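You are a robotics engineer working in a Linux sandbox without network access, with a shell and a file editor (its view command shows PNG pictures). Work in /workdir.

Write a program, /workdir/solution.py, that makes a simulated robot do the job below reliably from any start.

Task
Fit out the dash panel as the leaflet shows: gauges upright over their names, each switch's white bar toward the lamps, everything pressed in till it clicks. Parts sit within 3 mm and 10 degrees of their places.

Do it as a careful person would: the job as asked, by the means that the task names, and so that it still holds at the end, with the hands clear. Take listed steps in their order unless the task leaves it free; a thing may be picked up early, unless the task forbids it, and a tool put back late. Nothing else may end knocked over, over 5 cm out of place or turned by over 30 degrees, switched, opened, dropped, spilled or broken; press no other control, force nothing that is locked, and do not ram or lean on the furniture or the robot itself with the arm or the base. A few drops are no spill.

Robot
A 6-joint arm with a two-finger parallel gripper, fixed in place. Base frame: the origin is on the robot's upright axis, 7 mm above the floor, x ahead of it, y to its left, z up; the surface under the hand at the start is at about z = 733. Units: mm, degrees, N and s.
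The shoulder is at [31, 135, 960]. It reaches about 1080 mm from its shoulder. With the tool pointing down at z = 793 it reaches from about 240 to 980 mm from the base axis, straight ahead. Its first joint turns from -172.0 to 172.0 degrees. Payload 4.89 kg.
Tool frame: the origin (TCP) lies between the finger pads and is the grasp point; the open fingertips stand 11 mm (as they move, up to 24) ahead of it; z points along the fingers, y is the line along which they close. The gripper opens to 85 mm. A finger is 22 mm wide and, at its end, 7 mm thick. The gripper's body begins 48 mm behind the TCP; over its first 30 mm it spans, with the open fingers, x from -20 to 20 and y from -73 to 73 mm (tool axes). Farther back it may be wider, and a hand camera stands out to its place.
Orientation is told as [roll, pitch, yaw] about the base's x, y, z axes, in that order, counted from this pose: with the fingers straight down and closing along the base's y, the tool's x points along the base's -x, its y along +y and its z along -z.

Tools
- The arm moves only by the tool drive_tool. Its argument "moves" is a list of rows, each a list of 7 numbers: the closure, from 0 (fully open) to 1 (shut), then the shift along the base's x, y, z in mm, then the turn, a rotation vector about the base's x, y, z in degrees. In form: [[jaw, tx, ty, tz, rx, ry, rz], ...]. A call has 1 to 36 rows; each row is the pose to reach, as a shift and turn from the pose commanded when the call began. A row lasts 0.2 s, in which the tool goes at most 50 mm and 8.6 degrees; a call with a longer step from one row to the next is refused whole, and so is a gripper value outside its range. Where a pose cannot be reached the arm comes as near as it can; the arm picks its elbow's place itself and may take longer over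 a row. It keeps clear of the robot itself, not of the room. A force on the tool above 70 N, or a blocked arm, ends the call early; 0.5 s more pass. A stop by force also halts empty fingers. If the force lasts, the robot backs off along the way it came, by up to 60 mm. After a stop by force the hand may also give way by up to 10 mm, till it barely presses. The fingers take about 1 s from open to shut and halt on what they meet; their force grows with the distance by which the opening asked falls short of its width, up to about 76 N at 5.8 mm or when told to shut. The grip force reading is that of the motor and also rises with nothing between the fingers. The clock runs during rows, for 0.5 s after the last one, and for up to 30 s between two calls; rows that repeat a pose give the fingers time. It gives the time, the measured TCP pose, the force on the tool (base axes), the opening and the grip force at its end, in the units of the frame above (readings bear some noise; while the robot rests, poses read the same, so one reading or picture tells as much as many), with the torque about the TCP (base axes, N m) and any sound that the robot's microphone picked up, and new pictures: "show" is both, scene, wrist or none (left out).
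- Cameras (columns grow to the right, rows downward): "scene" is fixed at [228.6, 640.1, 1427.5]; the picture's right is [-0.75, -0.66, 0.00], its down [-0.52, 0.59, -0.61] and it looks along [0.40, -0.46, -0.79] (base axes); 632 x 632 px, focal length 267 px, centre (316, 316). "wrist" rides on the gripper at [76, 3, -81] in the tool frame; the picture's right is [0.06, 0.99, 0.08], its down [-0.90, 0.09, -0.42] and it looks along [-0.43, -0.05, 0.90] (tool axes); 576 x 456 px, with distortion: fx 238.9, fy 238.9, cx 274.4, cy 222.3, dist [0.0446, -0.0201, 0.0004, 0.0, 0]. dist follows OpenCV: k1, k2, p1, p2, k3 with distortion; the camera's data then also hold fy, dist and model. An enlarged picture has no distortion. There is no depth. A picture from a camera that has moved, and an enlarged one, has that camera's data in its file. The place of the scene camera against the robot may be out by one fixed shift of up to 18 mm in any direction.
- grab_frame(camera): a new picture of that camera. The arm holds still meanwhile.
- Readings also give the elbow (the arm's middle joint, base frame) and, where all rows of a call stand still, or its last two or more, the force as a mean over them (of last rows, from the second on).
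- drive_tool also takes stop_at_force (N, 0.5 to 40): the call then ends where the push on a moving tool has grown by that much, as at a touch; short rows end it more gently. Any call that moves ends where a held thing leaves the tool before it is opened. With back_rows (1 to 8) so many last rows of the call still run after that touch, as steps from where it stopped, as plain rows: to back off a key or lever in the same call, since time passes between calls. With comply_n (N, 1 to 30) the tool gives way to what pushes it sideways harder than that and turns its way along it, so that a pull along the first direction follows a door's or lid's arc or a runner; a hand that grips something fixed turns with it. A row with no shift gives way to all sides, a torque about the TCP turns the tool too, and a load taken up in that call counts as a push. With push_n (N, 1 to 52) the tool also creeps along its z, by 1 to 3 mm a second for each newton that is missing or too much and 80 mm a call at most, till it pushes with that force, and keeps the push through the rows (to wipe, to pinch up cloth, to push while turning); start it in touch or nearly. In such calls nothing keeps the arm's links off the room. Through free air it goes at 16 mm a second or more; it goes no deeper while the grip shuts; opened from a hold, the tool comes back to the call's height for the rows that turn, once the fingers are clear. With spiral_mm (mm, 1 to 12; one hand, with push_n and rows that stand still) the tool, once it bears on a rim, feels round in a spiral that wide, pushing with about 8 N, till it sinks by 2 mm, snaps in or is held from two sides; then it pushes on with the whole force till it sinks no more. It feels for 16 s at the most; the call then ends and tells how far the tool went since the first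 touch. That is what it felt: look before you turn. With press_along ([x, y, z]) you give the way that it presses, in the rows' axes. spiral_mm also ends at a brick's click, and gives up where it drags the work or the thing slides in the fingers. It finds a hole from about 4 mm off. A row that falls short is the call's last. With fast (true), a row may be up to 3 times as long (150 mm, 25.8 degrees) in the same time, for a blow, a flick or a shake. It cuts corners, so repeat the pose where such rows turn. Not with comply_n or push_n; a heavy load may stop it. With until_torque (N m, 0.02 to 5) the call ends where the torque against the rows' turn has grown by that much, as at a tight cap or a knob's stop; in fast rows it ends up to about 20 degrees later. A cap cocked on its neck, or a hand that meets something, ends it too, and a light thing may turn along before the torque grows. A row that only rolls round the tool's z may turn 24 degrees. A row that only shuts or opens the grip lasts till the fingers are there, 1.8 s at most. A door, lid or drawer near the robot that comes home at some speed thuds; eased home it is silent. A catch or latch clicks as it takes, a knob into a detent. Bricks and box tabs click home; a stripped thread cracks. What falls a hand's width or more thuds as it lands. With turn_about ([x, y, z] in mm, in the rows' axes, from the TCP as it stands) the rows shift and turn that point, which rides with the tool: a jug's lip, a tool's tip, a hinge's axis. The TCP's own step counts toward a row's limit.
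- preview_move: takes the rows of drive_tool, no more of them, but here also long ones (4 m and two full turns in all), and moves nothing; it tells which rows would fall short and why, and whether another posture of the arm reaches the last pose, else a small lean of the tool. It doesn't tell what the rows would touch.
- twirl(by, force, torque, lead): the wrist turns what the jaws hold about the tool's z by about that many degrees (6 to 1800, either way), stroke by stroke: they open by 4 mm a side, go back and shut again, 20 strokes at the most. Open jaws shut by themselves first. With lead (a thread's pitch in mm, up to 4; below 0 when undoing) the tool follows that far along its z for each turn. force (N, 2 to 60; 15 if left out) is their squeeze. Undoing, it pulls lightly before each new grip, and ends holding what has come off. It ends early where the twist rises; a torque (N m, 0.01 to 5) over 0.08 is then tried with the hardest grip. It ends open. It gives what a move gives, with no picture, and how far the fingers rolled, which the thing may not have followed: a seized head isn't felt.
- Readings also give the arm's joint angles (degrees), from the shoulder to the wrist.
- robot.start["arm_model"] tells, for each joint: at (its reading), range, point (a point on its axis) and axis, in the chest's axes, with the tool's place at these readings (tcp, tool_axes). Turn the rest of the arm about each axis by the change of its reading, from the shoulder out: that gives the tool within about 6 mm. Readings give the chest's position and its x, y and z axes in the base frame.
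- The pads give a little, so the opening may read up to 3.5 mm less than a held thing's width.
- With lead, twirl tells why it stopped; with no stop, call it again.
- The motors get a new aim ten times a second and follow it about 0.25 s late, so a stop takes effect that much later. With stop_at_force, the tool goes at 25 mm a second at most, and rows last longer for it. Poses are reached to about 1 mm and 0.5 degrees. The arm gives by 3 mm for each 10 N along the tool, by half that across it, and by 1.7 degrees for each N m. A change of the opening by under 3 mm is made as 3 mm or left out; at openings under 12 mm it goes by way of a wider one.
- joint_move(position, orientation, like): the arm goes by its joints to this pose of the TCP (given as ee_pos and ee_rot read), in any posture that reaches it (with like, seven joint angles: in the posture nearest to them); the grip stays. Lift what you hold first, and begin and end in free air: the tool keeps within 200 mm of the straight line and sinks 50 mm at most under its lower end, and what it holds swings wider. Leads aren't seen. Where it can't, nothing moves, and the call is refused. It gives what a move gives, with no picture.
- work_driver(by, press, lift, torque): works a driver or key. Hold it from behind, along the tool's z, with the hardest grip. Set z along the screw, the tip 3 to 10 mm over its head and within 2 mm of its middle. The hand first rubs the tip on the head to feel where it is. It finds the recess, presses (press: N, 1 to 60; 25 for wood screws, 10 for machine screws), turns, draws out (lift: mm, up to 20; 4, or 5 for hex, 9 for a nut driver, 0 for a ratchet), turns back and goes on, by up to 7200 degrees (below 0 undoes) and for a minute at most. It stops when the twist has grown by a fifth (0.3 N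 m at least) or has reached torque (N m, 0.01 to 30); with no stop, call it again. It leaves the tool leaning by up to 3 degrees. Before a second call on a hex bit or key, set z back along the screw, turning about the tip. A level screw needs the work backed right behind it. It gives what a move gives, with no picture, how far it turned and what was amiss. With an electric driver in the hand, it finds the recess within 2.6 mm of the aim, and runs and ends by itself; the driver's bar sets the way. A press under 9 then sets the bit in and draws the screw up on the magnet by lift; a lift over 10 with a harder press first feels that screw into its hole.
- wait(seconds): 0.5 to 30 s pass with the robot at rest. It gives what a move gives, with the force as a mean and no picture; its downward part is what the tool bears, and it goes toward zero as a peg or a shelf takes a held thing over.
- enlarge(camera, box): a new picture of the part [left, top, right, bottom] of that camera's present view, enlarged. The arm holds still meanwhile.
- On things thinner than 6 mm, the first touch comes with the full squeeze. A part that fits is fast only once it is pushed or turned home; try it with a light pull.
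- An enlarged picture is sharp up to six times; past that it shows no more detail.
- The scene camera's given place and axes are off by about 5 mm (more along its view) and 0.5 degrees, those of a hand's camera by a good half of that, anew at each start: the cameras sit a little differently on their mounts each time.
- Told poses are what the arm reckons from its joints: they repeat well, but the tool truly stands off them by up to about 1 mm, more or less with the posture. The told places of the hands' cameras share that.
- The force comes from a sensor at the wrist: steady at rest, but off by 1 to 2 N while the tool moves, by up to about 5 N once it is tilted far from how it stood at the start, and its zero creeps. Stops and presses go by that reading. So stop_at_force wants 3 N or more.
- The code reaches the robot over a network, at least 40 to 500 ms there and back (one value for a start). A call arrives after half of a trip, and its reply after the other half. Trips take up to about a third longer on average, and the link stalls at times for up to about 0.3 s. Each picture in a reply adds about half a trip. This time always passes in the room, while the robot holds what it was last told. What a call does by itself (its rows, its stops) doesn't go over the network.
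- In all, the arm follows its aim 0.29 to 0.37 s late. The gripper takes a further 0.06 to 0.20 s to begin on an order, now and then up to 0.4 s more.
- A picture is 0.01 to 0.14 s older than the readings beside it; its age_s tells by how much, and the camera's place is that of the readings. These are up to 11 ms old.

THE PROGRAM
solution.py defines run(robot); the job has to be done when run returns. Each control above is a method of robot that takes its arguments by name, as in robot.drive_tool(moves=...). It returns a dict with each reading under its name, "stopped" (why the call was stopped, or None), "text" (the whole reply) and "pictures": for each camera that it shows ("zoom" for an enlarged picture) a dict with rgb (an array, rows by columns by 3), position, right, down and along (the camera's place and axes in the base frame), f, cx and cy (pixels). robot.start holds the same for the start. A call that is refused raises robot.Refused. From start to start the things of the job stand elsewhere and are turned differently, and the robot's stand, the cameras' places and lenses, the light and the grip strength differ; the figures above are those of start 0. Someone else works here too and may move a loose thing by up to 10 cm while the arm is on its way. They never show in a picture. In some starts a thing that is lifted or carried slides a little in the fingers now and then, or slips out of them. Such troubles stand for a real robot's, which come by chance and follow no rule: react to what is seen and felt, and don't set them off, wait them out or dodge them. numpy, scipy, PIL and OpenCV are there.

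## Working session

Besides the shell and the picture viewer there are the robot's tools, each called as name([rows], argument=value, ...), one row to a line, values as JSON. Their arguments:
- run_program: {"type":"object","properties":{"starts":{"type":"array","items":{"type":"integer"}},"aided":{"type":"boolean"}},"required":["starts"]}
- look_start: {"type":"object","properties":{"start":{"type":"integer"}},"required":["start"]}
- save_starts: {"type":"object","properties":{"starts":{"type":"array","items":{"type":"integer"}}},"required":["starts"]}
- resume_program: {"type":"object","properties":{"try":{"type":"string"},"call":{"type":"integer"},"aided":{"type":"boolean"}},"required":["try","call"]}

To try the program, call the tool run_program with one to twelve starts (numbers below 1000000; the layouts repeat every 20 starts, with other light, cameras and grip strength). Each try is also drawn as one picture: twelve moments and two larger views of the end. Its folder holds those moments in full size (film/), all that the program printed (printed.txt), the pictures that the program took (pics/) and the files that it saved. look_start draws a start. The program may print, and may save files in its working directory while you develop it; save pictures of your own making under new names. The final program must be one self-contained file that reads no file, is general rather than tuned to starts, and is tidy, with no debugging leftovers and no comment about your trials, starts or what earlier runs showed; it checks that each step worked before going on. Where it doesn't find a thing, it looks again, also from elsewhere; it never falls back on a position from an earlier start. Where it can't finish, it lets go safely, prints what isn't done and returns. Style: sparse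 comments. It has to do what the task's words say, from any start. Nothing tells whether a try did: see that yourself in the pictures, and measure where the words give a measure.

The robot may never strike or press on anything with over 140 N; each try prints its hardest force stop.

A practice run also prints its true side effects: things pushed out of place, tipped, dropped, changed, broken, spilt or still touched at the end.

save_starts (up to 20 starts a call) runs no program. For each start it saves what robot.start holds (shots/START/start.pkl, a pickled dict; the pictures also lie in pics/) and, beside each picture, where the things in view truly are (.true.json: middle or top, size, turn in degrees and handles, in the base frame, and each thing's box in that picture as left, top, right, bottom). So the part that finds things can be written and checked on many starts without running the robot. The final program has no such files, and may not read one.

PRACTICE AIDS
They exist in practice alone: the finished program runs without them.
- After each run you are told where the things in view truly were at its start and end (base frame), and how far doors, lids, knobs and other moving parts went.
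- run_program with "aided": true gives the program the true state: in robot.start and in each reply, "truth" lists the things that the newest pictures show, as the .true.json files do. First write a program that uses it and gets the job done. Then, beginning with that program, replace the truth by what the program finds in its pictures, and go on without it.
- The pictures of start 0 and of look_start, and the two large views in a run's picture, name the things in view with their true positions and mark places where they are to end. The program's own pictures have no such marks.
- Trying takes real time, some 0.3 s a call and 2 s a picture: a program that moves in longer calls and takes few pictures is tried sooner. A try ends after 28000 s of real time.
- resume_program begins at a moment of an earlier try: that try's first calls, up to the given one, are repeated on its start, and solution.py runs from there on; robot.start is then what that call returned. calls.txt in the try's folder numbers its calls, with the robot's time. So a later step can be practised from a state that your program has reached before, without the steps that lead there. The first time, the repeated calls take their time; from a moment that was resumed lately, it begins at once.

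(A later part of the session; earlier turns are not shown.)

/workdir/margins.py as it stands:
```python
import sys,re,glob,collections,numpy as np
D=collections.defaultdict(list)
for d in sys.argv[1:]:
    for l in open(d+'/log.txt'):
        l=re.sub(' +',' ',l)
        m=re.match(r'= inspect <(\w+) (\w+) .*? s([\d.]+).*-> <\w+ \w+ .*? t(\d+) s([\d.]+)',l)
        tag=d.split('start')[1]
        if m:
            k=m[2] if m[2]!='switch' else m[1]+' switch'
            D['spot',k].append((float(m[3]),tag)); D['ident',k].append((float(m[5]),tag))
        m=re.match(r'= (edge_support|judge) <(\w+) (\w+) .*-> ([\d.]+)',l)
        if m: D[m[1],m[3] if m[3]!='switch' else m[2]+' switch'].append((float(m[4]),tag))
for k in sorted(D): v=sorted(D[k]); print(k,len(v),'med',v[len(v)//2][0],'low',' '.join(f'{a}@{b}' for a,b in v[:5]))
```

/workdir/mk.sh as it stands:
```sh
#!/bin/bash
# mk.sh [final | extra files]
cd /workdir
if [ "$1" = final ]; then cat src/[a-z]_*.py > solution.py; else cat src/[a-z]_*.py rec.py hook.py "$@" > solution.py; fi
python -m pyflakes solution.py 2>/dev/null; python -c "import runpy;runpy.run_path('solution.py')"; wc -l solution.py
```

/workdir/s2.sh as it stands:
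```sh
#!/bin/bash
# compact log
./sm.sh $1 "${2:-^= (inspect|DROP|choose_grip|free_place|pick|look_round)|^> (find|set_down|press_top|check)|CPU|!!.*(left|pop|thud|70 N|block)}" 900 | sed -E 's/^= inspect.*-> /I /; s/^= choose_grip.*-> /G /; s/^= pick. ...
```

```bash
cd /workdir && cat src/m_arm.py src/n_bench.py
```

```text
# ---------------------------------------------------------------- the arm

FULL_GAP = 85.0
TOOL_DOWN = np.diag([-1.0, 1.0, -1.0])


class Arm:
    def __init__(self, robot):
        self.robot = robot
        self.reply = robot.start
        self.jaw = 0.0
        self.clicks = 0
        self.wide = None

    @property
    def position(self):
        return np.array(self.reply["ee_pos"], float)

    @property
    def turn(self):
        return Rotation.from_euler("xyz", self.reply["ee_rot"], degrees=True).as_matrix()

    @property
    def pose(self):
        return Pose.of(self.position, self.turn)

    @property
    def gap(self):
        return float(self.reply["finger_gap"])

    @property
    def hand(self):
        return self.position, self.turn @ TOOL_DOWN, self.gap

    @property
    def force(self):
        return np.array(self.reply.get("mean force", self.reply["wrist_force"]), float)

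    def listen(self, reply):
        """Counts the parts that have clicked home, less those that popped out again."""
        heard = str(reply.get("heard", ""))
        self.clicks += heard.count("snap") + heard.count("click") - heard.count("pop")
        return reply

    def drive(self, rows, gap=None, **options):
        """Runs the rows; true if they ran to their end."""
        if gap is not None:
            self.jaw = float(np.clip(1 - gap / FULL_GAP, 0, 1))
        moves = [[self.jaw] + [float(v) for v in row] for row in rows]
        self.reply = self.listen(self.robot.drive_tool(moves=moves, **options))
        return not self.reply["stopped"]

    def move(self, *poses, gap=None, step=45.0, **options):
        """Goes through the poses; true if it reached the last."""
        path = path_through([self.pose, *poses], step)
        while path:
            here, turn = self.position, self.turn
            leg = list(itertools.takewhile(lambda p: abs(p.yaw - path[0].yaw) < 150, path[:36]))
            path = path[len(leg):]
            rows = [np.r_[p.tcp - here, Rotation.from_matrix(p.turn @ turn.T).as_rotvec(degrees=True)] for p in leg]
            if not self.drive(rows, gap, **options):
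                return False
        return np.linalg.norm(self.position - poses[-1].tcp) < 6

    def settle(self, pose):
        for _ in range(3):
            twist = Rotation.from_matrix(pose.turn @ self.turn.T).magnitude()
            if flat_dist(pose.tcp, self.position) < 0.5 and np.degrees(twist) < 0.8:
                break
            self.move(pose)

    def shift(self, by, step=45.0, rest=0, **options):
        count = int(np.linalg.norm(by) / step) + 1
        rows = [np.r_[np.asarray(by, float) * (i + 1) / count, 0, 0, 0] for i in range(count)]
        return self.drive(rows + rows[-1:] * rest, **options)

    def set_gap(self, gap):
        self.drive(np.zeros((2, 6)), gap)

    def picture(self):
        self.wide = dict(self.listen(self.robot.grab_frame(camera="wrist"))["pictures"]["wrist"], hand=self.hand)
        return self.wide

    def close_up(self, point, span):
        """An enlarged picture that shows about span mm round the point."""
        view, (tcp, axes, _) = View(self.wide), self.wide["hand"]
        point = axes @ self.hand[1].T @ (point - self.position) + tcp
        size = np.array(view.rgb.shape[1::-1])
        share = span * view.focal[0] / ((point - view.position) @ view.axes[:, 2]) / size[1]
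        half = size * np.clip(share, 1 / 6, 0.9) / 2
        middle = np.clip(view.project(point), half, size - half)
        box = [int(v) for v in np.r_[middle - half, middle + half]]
        return dict(self.listen(self.robot.enlarge(camera="wrist", box=box))["pictures"]["zoom"], hand=self.hand)


# ---------------------------------------------------------------- what is where on the bench

SPOTTED, CONFIRMED = 0.24, 0.37


class Trouble(Exception):
    pass


class Bench:
    """Finds the panel, the leaflet and the parts, and moves the hand among them."""

    def __init__(self, arm):
        self.arm = arm
        self.mount = np.zeros(6)
        self.panel = self.leaflet = None
        self.seats, self.filled, self.loose, self.fixtures = [], set(), [], []
        self.ground, self.doubted = [], []

    @property
    def face(self):
        return self.panel.origin[2]

    @property
    def table(self):
        return self.face - PANEL_HEIGHT * self.panel.scale

    @property
    def rack_floor(self):
        return self.table + (RACK_HEIGHT - LAMP_BURIED) * self.panel.scale

    def over_panel(self, points, margin=0):
        return (np.abs(self.panel.to_local(points)[..., :2]) < np.array(PANEL_SIZE) / 2 + margin).all(-1)

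    def on_panel(self, part):
        return self.over_panel(part.middle) and part.middle[2] > self.face - 26 * self.panel.scale

    def by_panel(self, x, y, z, turn=0, lean=0):
        return Pose(self.panel.origin + rot_z(self.panel.yaw) @ [x, y, z], self.panel.yaw + 90 + turn, lean)

    def blocks(self, but=None):
        return ([block for block in self.fixtures if block is not but]
                + [Block.round(part) for part in [*self.loose, *self.filled] if part is not but])

    def wanted(self, kind):
        return sum(seat.kind is kind and seat not in self.filled for seat in self.seats)

    def known(self, kind):
        return [part for part in self.loose if part.kind is kind]

    def taken(self, part):
        """Whether another part is known to be just where this one seems to be."""
        others = [*self.filled, *(p for p in self.loose if p.kind is not part.kind and p.score > 0.4)]
        return any(flat_dist(part.middle, p.head) < 0.45 * p.kind.width
                   and p.bottom - part.size < part.bottom < p.head[2] for p in others)

    def close_up(self, point, span):
        return View(self.arm.close_up(point, span), self.mount)

    def past_leaflet(self, start, goal):
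        """A way from start to goal that swerves round the leaflet as far as it has to."""
        def room(poses):
            return min(min(clearance(p.hull(FULL_GAP), [self.leaflet]), p.spare_reach() + 17, 20) for p in poses)

        routes, needed = [], room([start, goal]) - 2
        for backs in sorted(itertools.product((0, 40, 90, 160), repeat=2), key=sum):
            via = [p.shifted(-back * direction(self.panel.yaw + 90)) for p, back in zip((start, goal), backs) if back]
            routes.append((room(path_through([start, *via, goal], 40)), [start, *via, goal]))
            if routes[-1][0] >= needed:
                break
        return max(routes, key=lambda route: route[0])[1]

    def travel(self, goal, **options):
        """Goes up, across and down to the goal; true if it got there."""
        for _ in range(2):
            ends = [p.raised(max(0, self.face + 95 - p.tcp[2])) for p in (self.arm.pose, goal)]
            if self.arm.move(*self.past_leaflet(*ends), goal, **options):
                return True
            self.arm.move(replace(self.arm.pose.raised(max(0, self.face + 95 - self.arm.position[2])), lean=0))
        return False

    def way_out(self, grip, gap, part):
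        """The level shift along the pads that takes the hand and the part out from under the panel's edge."""
        points = np.vstack([grip.hull(gap), part.corners])
        points = points[(points[:, 2] < self.face - 12) & (not self.on_panel(part))]
        shifts = (direction(grip.yaw) * far for far in sorted(range(-150, 151, 10), key=abs))
        return next((by for by in shifts if not self.over_panel(points + by, [0, 6]).any()), np.zeros(3))

    def low_route(self, held, goal):
        """A way close over what stands between the hand and the goal, so that a part has not far to fall."""
        stops = [self.arm.pose, goal]
        (x, y, _), (_, goal_y, _) = self.panel.to_local([stop.tcp for stop in stops])
        if self.over_panel(goal.tcp) and not self.over_panel(stops[0].tcp) and abs(x) > PANEL_SIZE[0] / 3:
            # What falls over the panel's front edge may go off the table, so parts come in by its ends.
            door = self.panel.to_base([np.sign(x) * 0.68 * PANEL_SIZE[0], np.clip((y + goal_y) / 2, -25, 60), 0])
            line = path_through(stops, 20)
            stops.insert(1, replace(line[len(line) // 2], tcp=at_height(door, stops[0].tcp[2])))
        path = stops[:1] + [pose for leg in zip(stops, stops[1:]) for pose in path_through(self.past_leaflet(*leg), 18)]
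        blocks, heights = solid(self.blocks(but=self.leaflet)) + [Block(UP * self.table, 0, 9000, 9000)], []
        for pose in path:
            points = np.vstack([pose.hull(self.arm.gap), in_room(pose, held).corners]) - UP * 9
            rise = next(rise for rise in itertools.count(0, 3) if clearance(points + UP * rise, blocks) > 15)
            heights.append(pose.tcp[2] + rise)
        steps = np.abs(np.subtract.outer(*[np.arange(len(path))] * 2))
        heights = np.max(heights - 22 * np.maximum(steps - 0.5, 0), 1)
        heights = np.minimum(np.maximum.accumulate(heights), np.maximum.accumulate(heights[::-1])[::-1])
        return [replace(pose, tcp=at_height(pose.tcp, z)) for pose, z in zip(path, heights)] + [goal]

    def find_panel(self):
        for bearing in (0, -35, 35, -70, 70, 15, -15):
            self.arm.move(Pose(direction(bearing) * 690 + UP * 1150, bearing), gap=FULL_GAP)
            score, self.panel = spot_panel(View(self.arm.picture()))
            if score > 0.28 and self.measure_panel() and self.touch_panel():
                self.fixtures = panel_blocks(self.panel)
                return
            self.arm.move(self.arm.pose.raised(1150 - self.arm.position[2]))
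        raise Trouble("the panel was not found")

    def measure_panel(self):
        pictures = []
        for stand in ((0, 40, 140, 0), (-60, 0, 120, 90), (-90, 20, 60, 0), (90, 20, 60, 0), (60, 0, 120, -90)):
            self.arm.move(self.by_panel(*stand))
            pictures.append(self.arm.picture())
            if len(pictures) == 1:
                score, rough = spot_panel(View(pictures[0]))
                if score < 0.25 or flat_dist(rough.origin, self.panel.origin) > 60:
                    return False
                self.panel = fit_panel(pictures, rough, np.zeros(6), (4, 2), False)[0]
        self.panel, self.mount, agreeing = fit_panel(pictures, self.panel, np.zeros(6), (10, 8, 6, 4, 2, 1.5), True)
        return agreeing > 0.8

    def touch_panel(self):
        self.arm.move(self.by_panel(0, 0, 45), gap=0)
        if self.arm.shift(-UP * 35, step=1, stop_at_force=4):
            return False
        rise = self.arm.position[2] - tip_reach(0) - self.face
        self.panel.origin[2] += rise
        self.mount[2] -= rise
        self.arm.shift(UP * 50)
        return True

    def read_leaflet(self):
        for stand in ((30, 50, 170, 0, 35), (110, 50, 200, 0, 25), (-50, 50, 200, 0, 25), (190, 30, 230, 0, 20)):
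            self.arm.move(self.by_panel(*stand), gap=FULL_GAP)
            view = View(self.arm.picture(), self.mount)
            sheet = find_sheet(view, self.panel, self.table)
            order = sheet and read_plan(view, sheet)
            if order:
                slope = np.tan(SHEET_SLOPE)
                self.leaflet = Block(sheet.to_base([0, 0.23, 0.23 * slope]), sheet.yaw, sheet.scale + 10,
                                     0.46 * sheet.scale, slope=slope)
                self.fixtures.append(self.leaflet)
                self.seats = [Part(kind, self.panel.to_base([x, y, -kind.sunk]), rot_z(self.panel.yaw),
                                   self.panel.scale, kind.sunk) for kind, (x, y) in zip(order, SEATS)]
                return
        raise Trouble("the leaflet could not be read")

    def lookouts(self):
        places = ((310, 60), (310, -130), (-290, -130), (-290, 60), (0, -170), (0, 60), (450, -40), (-430, -40))
        poses = [self.by_panel(x, y, 180) for x, y in places] + [self.by_panel(0, -170, 110, lean=40)]
        return [pose.shifted(min(pose.spare_reach() - 10, 0) * direction(heading(pose.tcp))) for pose in poses]

    def survey(self):
        for pose in self.lookouts()[:4]:
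            self.travel(pose, gap=FULL_GAP)
            self.look_round()
        corners = self.panel.to_base(slab(*PANEL_SIZE, 0, 0))
        self.ground = np.vstack([corners] + [part.foot for part in self.loose if part.score > 0.35])[:, :2]
        lamps = [part.foot for part in self.loose if part.kind.name == "lamp"]
        if len(lamps) > 1:
            a, b = max(itertools.combinations(lamps, 2), key=lambda ends: flat_dist(*ends))
            length = flat_dist(a, b) + RACK_PITCH * (1.1 + 2 * max(len(LAMPS) - len(lamps), 0))
            top = at_height((a + b) / 2, self.table + RACK_HEIGHT * self.panel.scale)
            self.fixtures.append(Block(top, heading(b - a), length, RACK_WIDTH * self.panel.scale))

    def spot(self, view, kind, fallen):
        """Where a wide picture shows parts of this kind: standing on the table, or anyhow and anywhere."""
        height = view.position[2] - self.table
        grid = Frame(at_height(self.arm.position, self.table + 30), 0).grid(1.7 * height, 1.7 * height, 2.5)
        allowed = view.sees(grid) & (fallen | ~self.over_panel(view.cast(grid, self.face)))
        paints = {kind.colour, kind.fallen.colour if fallen else kind.colour}
        screens = [self.leaflet] + [Block.round(seat) for seat in self.filled]
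        found = []
        for paint in paints:
            peaks = (p for p in paint_peaks(view, grid, allowed, paint)
                     if not any(screen.hides(p, view.position) for screen in screens))
            for point in itertools.islice(peaks, 14 if fallen else 8):
                level = self.rack_floor if kind.name == "lamp" and not fallen else self.table
                if self.over_panel(view.cast(point, self.face + 10)):
                    level = self.face
                part = max(match_poses(view, kind, self.panel.scale, point, level, fallen), key=lambda p: p.score)
                # A plain round outline matches more things than one with prints.
                found.append(replace(part, score=part.score * (0.62 if kind.round and not part.tilt else 1)))
        return found

    def look_round(self, sought=None):
        """Renews the list of loose parts from a wide picture. Gives the likely places of the kind sought."""
        view = View(self.arm.picture(), self.mount)
        seen = apart([part for kind in KINDS if self.wanted(kind)
                      for part in self.spot(view, kind, False) if part.score > SPOTTED])
        unseen = apart(self.loose, seen)
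        self.loose = seen + unseen
        for part in unseen:
            spare = len(self.known(part.kind)) > self.wanted(part.kind)
            near = flat_dist(part.foot, self.arm.position) < 170
            if view.sees(part.corners).all() and (spare or (near and part.kind is sought)):
                self.loose.remove(part)
        likely = [part for part in seen if part.kind is sought]
        if len(self.known(sought)) < self.wanted(sought):
            fallen = [part for part in self.spot(view, sought, True) if part.score > 0.14 and not self.taken(part)]
            likely += apart(fallen, likely)[:3]
        return likely

    def viewpoints(self, point):
        """Poses, well apart from each other, from which the camera has a free view of the point."""
        yaw, poses, sights = heading(point), [], []
        stands = ((70, 190, 0), (130, 190, 20), (10, 190, 0), (200, 190, 25), (190, 90, 45))
        for (back, up, lean), side in itertools.product(stands, (50, -50, 130, -130)):
            eye = at_height(point + rot_z(yaw) @ [-back, side, 0], max(point[2], self.face - 10) + up)
            pose = Pose(eye, yaw, lean)
            pose = pose.shifted(-pose.turn @ CAMERA)
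            if (pose.reachable(0) and clearance(pose.hull(FULL_GAP), self.fixtures) > 20
                    and not any(block.hides(point, eye) for block in self.fixtures if block.distances(point) > 0)
                    and all(unit(eye - point) @ sight < np.cos(np.radians(19)) for sight in sights)):
                poses.append(pose)
                sights.append(unit(eye - point))
        return poses

    def inspect(self, guess):
        """The part as close-ups from two sides show it, or None if they do not bear the guess out."""
        doubts = sum(p.kind is guess.kind and flat_dist(p.middle, guess.middle) < 15 and guess.score < p.score + 0.2
                     for p in self.doubted)
        poses, views = self.viewpoints(guess.head), []
        if len(poses) < 2 or doubts > 2:
            return None
        for pose in (poses * 3)[doubts:doubts + 2]:
            if np.linalg.norm(pose.tcp - self.arm.position) > 15:
                self.travel(pose, gap=FULL_GAP)
            views.append(self.close_up(guess.middle, 1.8 * guess.size + 30))
        levels = [(self.table, 0), (self.table + RACK_HEIGHT * guess.scale, 0), (self.face, 0)]
        if self.on_panel(guess):
            levels = [(self.face, 0), (self.face - guess.kind.sunk * guess.scale + 0.6, guess.kind.sunk)]
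        elif guess.kind.name == "lamp":
            levels.append((self.rack_floor, LAMP_BURIED))
        part = identify(views, guess, levels)
        self.loose = [other for other in self.loose if other is not guess]
        if part.score < CONFIRMED or self.taken(part):
            self.doubted.append(guess)
            return None
        self.loose = [part] + apart(self.loose, [part])
        return part

    def find(self, kind):
        """Loose parts of this kind: first where they were last seen, then all over the bench."""
        leads = sorted(self.known(kind), key=lambda p: (p.score > 0, -clearance(p.corners, self.blocks(p))))
        stands = [(pose, lead.middle) for lead in leads for pose in self.viewpoints(lead.head)[:1]]
        for pose, near in stands + [(pose, pose.tcp) for pose in self.lookouts()]:
            self.travel(pose, gap=FULL_GAP)
            for guess in sorted(self.look_round(kind), key=lambda p: flat_dist(p.middle, near) - 200 * p.score):
                part = self.inspect(guess)
                if part:
                    yield part


def apart(parts, others=()):
    """The parts, best first, without those that overlap a better one or one of the others."""
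    kept = []
    for part in sorted(parts, key=lambda p: -p.score):
        if all(flat_dist(part.middle, p.middle) > 0.42 * (part.kind.width + p.kind.width) for p in [*others, *kept]):
            kept.append(part)
    return kept
```

```bash
cd /workdir && cat src/o_job.py; cat rep.sh; cat hook.py
```

```text
# ---------------------------------------------------------------- the job

class Job:
    def __init__(self, robot):
        self.arm = Arm(robot)
        self.bench = Bench(self.arm)
        self.held, self.held_width = None, 0.0
        self.clicked = set()
        self.bad_grips = []

    def do(self):
        bench = self.bench
        bench.find_panel()
        bench.read_leaflet()
        bench.survey()
        for seats in (bench.seats[:len(GAUGE_SEATS + LAMP_SEATS)], bench.seats):
            for _ in range(3):
                for seat in seats:
                    self.fit(seat)
                self.press_loosened()
                self.check(seats)
                if bench.filled.issuperset(seats):
                    break
                bench.doubted.clear()

    def fit(self, seat):
        for _ in range(8):
            if seat in self.bench.filled:
                return
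            for part in self.bench.find(seat.kind):
                if self.handle(part, seat):
                    break
            else:
                return

    def handle(self, part, seat):
        """Brings the part a step nearer to its seat; false if there is no way to grip it."""
        if is_in(part, seat):
            self.bench.loose.remove(part)
            self.bench.filled.add(seat)
            if seat not in self.clicked:
                self.press_top(seat)
            return True
        shunned = [grip.yaw for grip in self.bad_grips if flat_dist(grip.tcp, part.head) < 30]
        for target in [seat] * (part.tilt < UPRIGHT) + [None]:
            grip, _ = choose_grip(part, target, self.bench.blocks(part), shunned)
            if grip:
                if self.pick(part, grip) and target:
                    self.insert(seat)
                if self.held:
                    self.set_down()
                return True
        return False

    def pick(self, part, grip):
        arm, bench = self.arm, self.bench
        width = width_across(part, grip.yaw)
        out = bench.way_out(grip, width + OPEN_BY, part)
        if not bench.travel(grip.shifted(out).raised(45), gap=min(width + 35, FULL_GAP)):
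            self.bad_grips.append(grip)
            return False
        view = bench.close_up(part.head, part.size + 50)
        turns = 0 if part.kind.round and part.tilt < UPRIGHT else 3
        seen = fit_part([view], part, (2, 1, 0.7), [3, 3, 0, 0, 0, turns])
        if edge_support(view, seen) < 0.35:
            return False
        grip = Pose(seen.to_base(part.to_local(grip.tcp)), grip.yaw + heading(seen.axes @ part.axes[0]), grip.lean)
        arm.move(grip.shifted(out).raised(max(22, part.top - grip.tcp[2] + 30)), gap=width + OPEN_BY)
        if arm.move(grip.shifted(out), grip, step=5, stop_at_force=8):
            arm.settle(grip)
            arm.set_gap(0)
            if (width - 4.5 if part.tilt < UPRIGHT else width / 2) < arm.gap < width + 3:
                self.held, self.held_width = in_hand(arm.pose, seen), arm.gap
                bench.loose.remove(part)
                clear = grip.shifted(out).raised(2)
                arm.move(clear, clear.raised(part.buried + 13), step=10)
                return self.holding()
            arm.set_gap(width + OPEN_BY)
        self.bad_grips.append(grip)
        clear = replace(grip, tcp=at_height(grip.tcp + out, arm.position[2]))
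        arm.move(clear, clear.raised(50), step=15)
        return False

    def holding(self):
        """Whether the part is still in the hand. If not, it is to be sought under the hand."""
        if self.arm.gap < self.held_width - 3:
            self.arm.set_gap(0)
        if self.arm.gap < self.held_width / 3:
            self.drop_from_hand()
            self.arm.shift(UP * 30, step=15, rest=8)
        return self.held is not None

    def drop_from_hand(self):
        part, self.held = in_room(self.arm.pose, self.held), None
        level = self.bench.face if self.bench.on_panel(part) else self.bench.table
        self.bench.loose.append(replace(part.resting_on(min(level, part.bottom)), score=0))

    def let_go(self):
        self.arm.set_gap(self.held_width + RELEASE_BY)
        self.arm.shift(UP * 40, step=15)

    def carry(self, goal):
        """Carries the part to the pose and sees how it sits in the fingers there."""
        arrived = self.arm.move(*self.bench.low_route(self.held, goal), step=30)
        if not self.holding() or not arrived:
            return False
        pose = self.arm.pose
        part = in_room(pose, self.held)
        self.held = in_hand(pose, follow_slide(self.bench.close_up(part.middle, part.size + 40), part, pose.yaw))
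        return True

    def insert(self, seat):
        """Puts the held part into its seat. It stays in the hand if it does not go in."""
        arm = self.arm
        run_in = (SPINDLE_HEIGHT + KNOB.sunk if seat.kind is KNOB else seat.kind.sunk) * seat.scale
        if not self.carry(seat_pose(self.held, seat).raised(run_in + 10)):
            return
        goal, clicks = seat_pose(self.held, seat), arm.clicks
        arm.settle(goal.raised(run_in + 6))
        arm.shift(UP * (goal.tcp[2] - 3 - arm.position[2]), step=3, stop_at_force=6)
        if self.holding() and arm.position[2] - goal.tcp[2] > 0.55 * run_in:
            arm.drive(np.zeros((30, 6)), push_n=15, spiral_mm=5, press_along=[0, 0, -1])
        if not self.held or not self.holding():
            return
        if arm.position[2] - goal.tcp[2] > 0.55 * run_in:
            arm.shift(UP * (run_in + 5), step=10)
            self.holding()
            return
        pushed = self.push(clicks, 28, goal.tcp[2] - 1)
        # Some of the push stays on while the fingers open, so that they do not draw the part out again.
        arm.shift(UP * max(pushed - 5, 0))
        self.let_go()
        self.held = None
        self.bench.filled.add(seat)
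        self.clicked.add(seat)
        if arm.clicks <= clicks:
            self.clicked.remove(seat)
            self.press_top(seat)

    def push(self, clicks, force, lowest):
        """Pushes down in steps till the count of clicks is passed. Gives how far it was told to go."""
        arm, pushed = self.arm, 0.0
        while arm.clicks <= clicks and arm.force[2] < force and arm.position[2] > lowest and pushed < 45:
            step = float(np.clip((force + 2 - arm.force[2]) / 3, 1.5, 6))
            if not arm.shift(-UP * step, step=3, rest=2):
                return 0.0
            pushed += step
        return pushed

    def press_top(self, seat, tries=3):
        """Presses on the part with shut fingers till it clicks."""
        arm, clicks = self.arm, self.arm.clicks
        # The edge of the fingertips bears on a sloping rocker, and has to do so over the switch's middle.
        offsets = (-11, -8, -14) if seat.kind.name == "switch" else (0, 8, -8)
        for offset in offsets[:tries]:
            top = seat.to_base(UP * seat.kind.height) + seat.axes[:, 1] * offset
            pose = Pose(top + UP * tip_reach(0), seat.yaw + 90)
            if flat_dist(arm.position, top) > 40:
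                self.bench.travel(pose.raised(30), gap=0)
            arm.move(pose.raised(25), gap=0)
            arm.set_gap(0)
            arm.shift(-UP * 32, step=3, stop_at_force=6)
            proud = arm.position[2] - pose.tcp[2]
            pushed = self.push(clicks, 56 if proud < 4 or seat.kind is KNOB else 25, pose.tcp[2] - 5)
            arm.shift(UP * (pushed + 25), step=10)
            if arm.clicks > clicks:
                self.clicked.add(seat)
                return

    def press_loosened(self):
        """Presses the fitted parts again if one was heard to pop out."""
        for seat in reversed(self.bench.seats):
            if self.arm.clicks < len(self.clicked) and seat in self.bench.filled:
                self.press_top(seat, tries=1)

    def set_down(self):
        """Puts the held part on a free piece of the table, as near to upright as the wrist allows."""
        arm, first_lean = self.arm, self.arm.pose.lean
        for _ in range(2):
            goal = self.free_place(resting_leans(self.held, first_lean))
            if not self.carry(goal.raised(25)):
                if self.held:
                    raise Trouble("the arm was stopped while carrying a part")
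                return
            if min(abs(lean - goal.lean) for lean, _ in resting_leans(self.held, first_lean)) < 4:
                break
        arm.shift(-UP * 35, step=2, stop_at_force=4)
        if self.holding():
            self.drop_from_hand()
            arm.set_gap(self.held_width + OPEN_BY)
            arm.shift(UP * 50, step=15)

    def free_place(self, leans):
        """The hand's pose for putting the held part down so that it can well be taken up again."""
        bench, blocks = self.bench, solid(self.bench.blocks())
        spots = Frame(at_height(bench.panel.origin, bench.table), bench.panel.yaw).grid(960, 520, 30).reshape(-1, 3)
        edges = ConvexHull(bench.ground).equations
        inland = -(spots[:, :2] @ edges[:, :2].T + edges[:, 2]).max(1)
        free = np.min([block.distances(spots) for block in blocks], 0)
        merit = (np.minimum(free, 80) + 3 * np.minimum(inland, 10) - np.abs(np.hypot(*spots[:, :2].T) - 680) / 8
                 - np.linalg.norm(spots - self.arm.position, axis=1) / 20
                 + np.minimum(bench.panel.to_local(spots)[:, 1] + PANEL_SIZE[1] / 2, 0))
        best, best_merit = None, -np.inf
        for (lean, turns), yaw in itertools.product(leans, range(0, 360, 20)):
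            options = []
            for index in np.argsort(-merit)[:12]:
                pose = Pose(spots[index], yaw, lean)
                part = in_room(pose, self.held)
                pose = pose.shifted(part.moved(spots[index] - part.middle).resting_on(bench.table).foot - part.foot)
                hull = pose.hull(self.held_width + OPEN_BY)
                room = min(clearance(hull, blocks), 30)
                if pose.reachable(140) and hull[:, 2].min() > bench.table - 1 and room > 3:
                    options.append((room + merit[index] / 5 - abs(pose.twist()) / 20 - 40 * turns, pose))
            worth, pose = max(options, key=lambda option: option[0], default=(-np.inf, None))
            if turns and worth > best_merit:
                worth += 3 * (choose_grip(in_room(pose, self.held), None, blocks)[1] - 10)
            if worth > best_merit:
                best, best_merit = pose, worth
        if best is None:
            raise Trouble("there is no free place to put a part down")
        return best

    def check(self, seats):
        """Looks at the fitted parts; those that do not sit right count as loose again."""
        bench = self.bench
        doubtful = [seat for seat in seats if seat in bench.filled]
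        for stand in ((0, 30, 135), (-80, 15, 125), (80, 15, 125)):
            if doubtful:
                bench.travel(bench.by_panel(*stand), gap=FULL_GAP)
            views = []
            for seat in list(doubtful):
                if not any(view.sees(seat.halo(view)).all() for view in views):
                    views.append(bench.close_up(seat.head + 35 * seat.axes[:, 0], 130))
                view = max(views, key=lambda v: v.sees(seat.halo(v)).sum())
                part = fit_part([view], seat, (2, 1.2, 0.8), [2, 2, 0, 0, 0, 10 * (not seat.kind.round)])
                if is_in(part, seat) and judge([view], part) > 0.25:
                    doubtful.remove(seat)
        for seat in doubtful:
            bench.filled.remove(seat)
            bench.loose.append(replace(seat, score=0))

    def withdraw(self):
        """Lets go of what is held, once it rests on something, and takes the hand clear."""
        if self.held:
            self.arm.shift(-UP * 175, step=5, stop_at_force=4)
            self.let_go()
        if self.bench.leaflet:
            self.bench.travel(self.bench.by_panel(0, -80, 200))
        self.arm.set_gap(FULL_GAP)

    def faults(self):
        for number, seat in enumerate(self.bench.seats, 1):
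            if seat not in self.bench.filled:
                yield f"the {seat.kind} for place {number} is not fitted"
            elif seat not in self.clicked:
                yield f"the {seat.kind} in place {number} was not heard to click"
        if self.arm.clicks < len(self.clicked & self.bench.filled):
            yield "a part was heard to pop out again"


def is_in(part, seat):
    return (flat_dist(part.foot, seat.foot) < 2.5 and abs(part.foot[2] - seat.foot[2]) < 4 and part.tilt < UPRIGHT
            and (seat.kind.round or abs(wrap(part.yaw - seat.yaw)) < 8))


def run(robot):
    job, faults = Job(robot), []
    for stage in (job.do, job.withdraw):
        try:
            stage()
        except (Trouble, robot.Refused) as trouble:
            faults.append(str(trouble))
    faults += job.faults()
    print("Not done: " + "; ".join(faults) + "." if faults else "The panel is fitted out and every part clicked.")
#!/bin/bash
cd /workdir
for d in runs/$1_*; do r=${d#runs/}; echo "== $r spirals $(grep -c 'first touch' $d/log.txt) tops $(grep -c '^> press_top' $d/log.txt) finds $(grep -c '^> find' $d/log.txt) looks $(grep -c '^= look_round' $d/log.txt) $(grep CPU $d/log.txt | cut -d. -f1)"; ./s2.sh $r '^= (inspect.*None|pick.*False)|^> (set_down)|!!.*(left|pop|thud|70 N|block|reach)' 120 | uniq -c | head -12; done
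python margins.py runs/$1_*

import time as _time, traceback as _tb
_run=run
_COL={'fuel':'yellow','oil':'green','water':'blue','volts':'red'}
def _fmt(x,R):
    if isinstance(x,Part):
        s=f'<{x.kind} {x.middle.round(1)} y{x.yaw:.0f} t{x.tilt:.0f} s{x.score:.2f}'
        T=[t for t in R.truth or [] if t['name'].split()[-1]==x.kind.name and _COL.get(t['name'].split()[0],t['name'].split()[0])==x.kind.colour]
        if T:
            t=min(T,key=lambda t:np.linalg.norm(t['centre']-x.middle)); s+=f" | err {(x.middle-t['centre']).round(1)} y{t['yaw']:.0f} t{t['tilt']}"
        return s+'>'
    if isinstance(x,Pose): return f'Pose({x.tcp.round(1)} y{x.yaw:.0f} l{x.lean:.0f})'
    if isinstance(x,(list,tuple)): return '['+', '.join(_fmt(v,R) for v in x if isinstance(v,(Part,Pose,float,bool)))+']'
    if isinstance(x,float): return f'{x:.2f}'
    return str(x) if isinstance(x,(Kind,bool,int,np.bool_,type(None))) else ''
def _hook(R):
    depth=[0]
    def wrapf(owner,name,enter=False,top=False):
        f=owner[name] if isinstance(owner,dict) else getattr(owner,name)
        def g(*a,**k):
            if enter: R.log('>',name,*[_fmt(x,R).split(' | ')[0] for x in a]); R.tag=name+' '+' '.join(str(getattr(x,'kind',x)) for x in a if isinstance(x,(Part,Kind)))
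            leaf=isinstance(owner,dict); depth[0]+=leaf
            try: r=f(*a,**k)
            finally: depth[0]-=leaf
            if not enter and not(top and depth[0]): R.log('=',name,*[_fmt(x,R) for x in a if not isinstance(x,list)],'->',_fmt(r,R))
            if name=='survey':
                b=a[0]; pickle.dump((b.panel.origin,b.panel.yaw,b.panel.scale,b.mount),open('cal.pkl','wb')); R.log('CAL',b.panel,b.mount,len(b.loose),[str(s.kind)[0] for s in b.seats],_fmt(b.loose,R))
            return r
        if isinstance(owner,dict): owner[name]=g
        else: setattr(owner,name,g)
    G=_run.__globals__
    for n in ('identify','choose_grip','follow_slide'): wrapf(G,n)
    for n in ('judge','edge_support'): wrapf(G,n,top=True)
    for n in ('look_round','inspect'): wrapf(Bench,n)
    wrapf(Bench,'survey',True); wrapf(Bench,'find',True); wrapf(Bench,'read_leaflet',True)
    for n in ('pick','insert','press_top','set_down','check','withdraw'): wrapf(Job,n,True)
    wrapf(Job,'free_place'); wrapf(Job,'pick')
    fit=Bench.find
    def find(b,kind):
        def enc(p): return (str(p.kind),p.foot,p.axes,p.scale,p.buried,p.score)
        j=R.job
        R.states[R.n]=dict(panel=vars(b.panel),mount=b.mount,fixtures=[vars(f) for f in b.fixtures],seats=[enc(s) for s in b.seats],filled=[s in b.filled for s in b.seats],clicked=[s in j.clicked for s in b.seats],loose=[enc(p) for p in b.loose],ground=b.ground,clicks=b.arm.clicks,jaw=b.arm.jaw)
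        pickle.dump(R.states,open('states.pkl','wb')); R.log('STATE',R.n)
        return fit(b,kind)
    Bench.find=find
    init=Job.__init__
    def ji(j,r): init(j,r); R.job=j
    Job.__init__=ji; R.states={}
def _restore(j,s):
    KN={str(k):k for k in KINDS}; b=j.bench
    dec=lambda e:Part(KN[e[0]],*e[1:])
    b.panel=Frame(**s['panel']); b.mount=s['mount']; b.fixtures=[Block(**f) for f in s['fixtures']]; b.leaflet=[f for f in b.fixtures if f.slope][0]; b.fixtures=panel_blocks(b.panel)+b.fixtures[[f is b.leaflet for f in b.fixtures].index(True):]
    b.seats=[dec(e) for e in s['seats']]; b.filled={x for x,f in zip(b.seats,s['filled']) if f}; j.clicked={x for x,f in zip(b.seats,s['clicked']) if f}
    b.loose=[dec(e) for e in s['loose']]; b.ground=s['ground']; j.arm.clicks=s['clicks']; j.arm.jaw=s['jaw']; j.arm.picture()
def run(robot):
    R=Rec(robot); _hook(R); t=_time.process_time(); _run(R); R.log('CPU',_time.process_time()-t)
```

```bash
cd /workdir && sed -i 's/for _ in range(8):/for _ in range(12):/' src/o_job.py && ./mk.sh && cat rec.py && cat margins.py
```

```text
1700 solution.py
import pickle
np.set_printoptions(precision=2,suppress=True,linewidth=160)
STD=('time','ee_pos','ee_rot','wrist_force','torque','finger_gap','grasp_force','joint','elbow','chest','mean force','stops so far')
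class Rec:
    """Practice wrapper: logs replies and picture data to files."""
    def __init__(s,robot):
        s.r=robot; s.start=robot.start; s.Refused=robot.Refused; s.meta=[]; s.last=robot.start; s.tag=''; s.n=0; s.truth=robot.start.get('truth'); s.f=open('log.txt','w')
    def log(s,*a): print(*a,file=s.f,flush=True)
    def __getattr__(s,name):
        def call(**kw):
            import inspect
            who=[f.function for f in inspect.stack(0)[1:6]]
            who='<'.join(w for w in who if w not in('drive','run','<module>','g','_run_code','do','fit'))
            r=getattr(s.r,name)(**kw); s.n+=1
            if 'ee_pos' in r:
                s.last=r
                s.log('  #',s.n,r['time'],who,r['ee_pos'],r['ee_rot'],'F',r.get('mean force',r['wrist_force']),'g',r['finger_gap'],r['grasp_force'],*['!!'+l for l in r['text'].split('\n') if not l.startswith(STD)])
            for c,p in (r.get('pictures') or {}).items():
                s.truth=r.get('truth')
                L=s.last; hand=(np.array(L['ee_pos']),Rotation.from_euler('xyz',L['ee_rot'],degrees=True).as_matrix()@TOOL_DOWN,L['finger_gap'])
                s.log('  # pic',len(s.meta),who)
                s.meta.append(dict({k:v for k,v in p.items() if k!='rgb'},hand=hand,tag=s.tag,who=who,truth=s.truth,n=s.n,cam=c))
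                pickle.dump(s.meta,open('meta.pkl','wb'))
            return r
        return call

import sys,re,glob,collections,numpy as np
D=collections.defaultdict(list)
for d in sys.argv[1:]:
    for l in open(d+'/log.txt'):
        l=re.sub(' +',' ',l)
        m=re.match(r'= inspect <(\w+) (\w+) .*? s([\d.]+).*-> <\w+ \w+ .*? t(\d+) s([\d.]+)',l)
        tag=d.split('start')[1]
        if m:
            k=m[2] if m[2]!='switch' else m[1]+' switch'
            D['spot',k].append((float(m[3]),tag)); D['ident',k].append((float(m[5]),tag))
        m=re.match(r'= (edge_support|judge) <(\w+) (\w+) .*-> ([\d.]+)',l)
        if m: D[m[1],m[3] if m[3]!='switch' else m[2]+' switch'].append((float(m[4]),tag))
for k in sorted(D): v=sorted(D[k]); print(k,len(v),'med',v[len(v)//2][0],'low',' '.join(f'{a}@{b}' for a,b in v[:5]))
```

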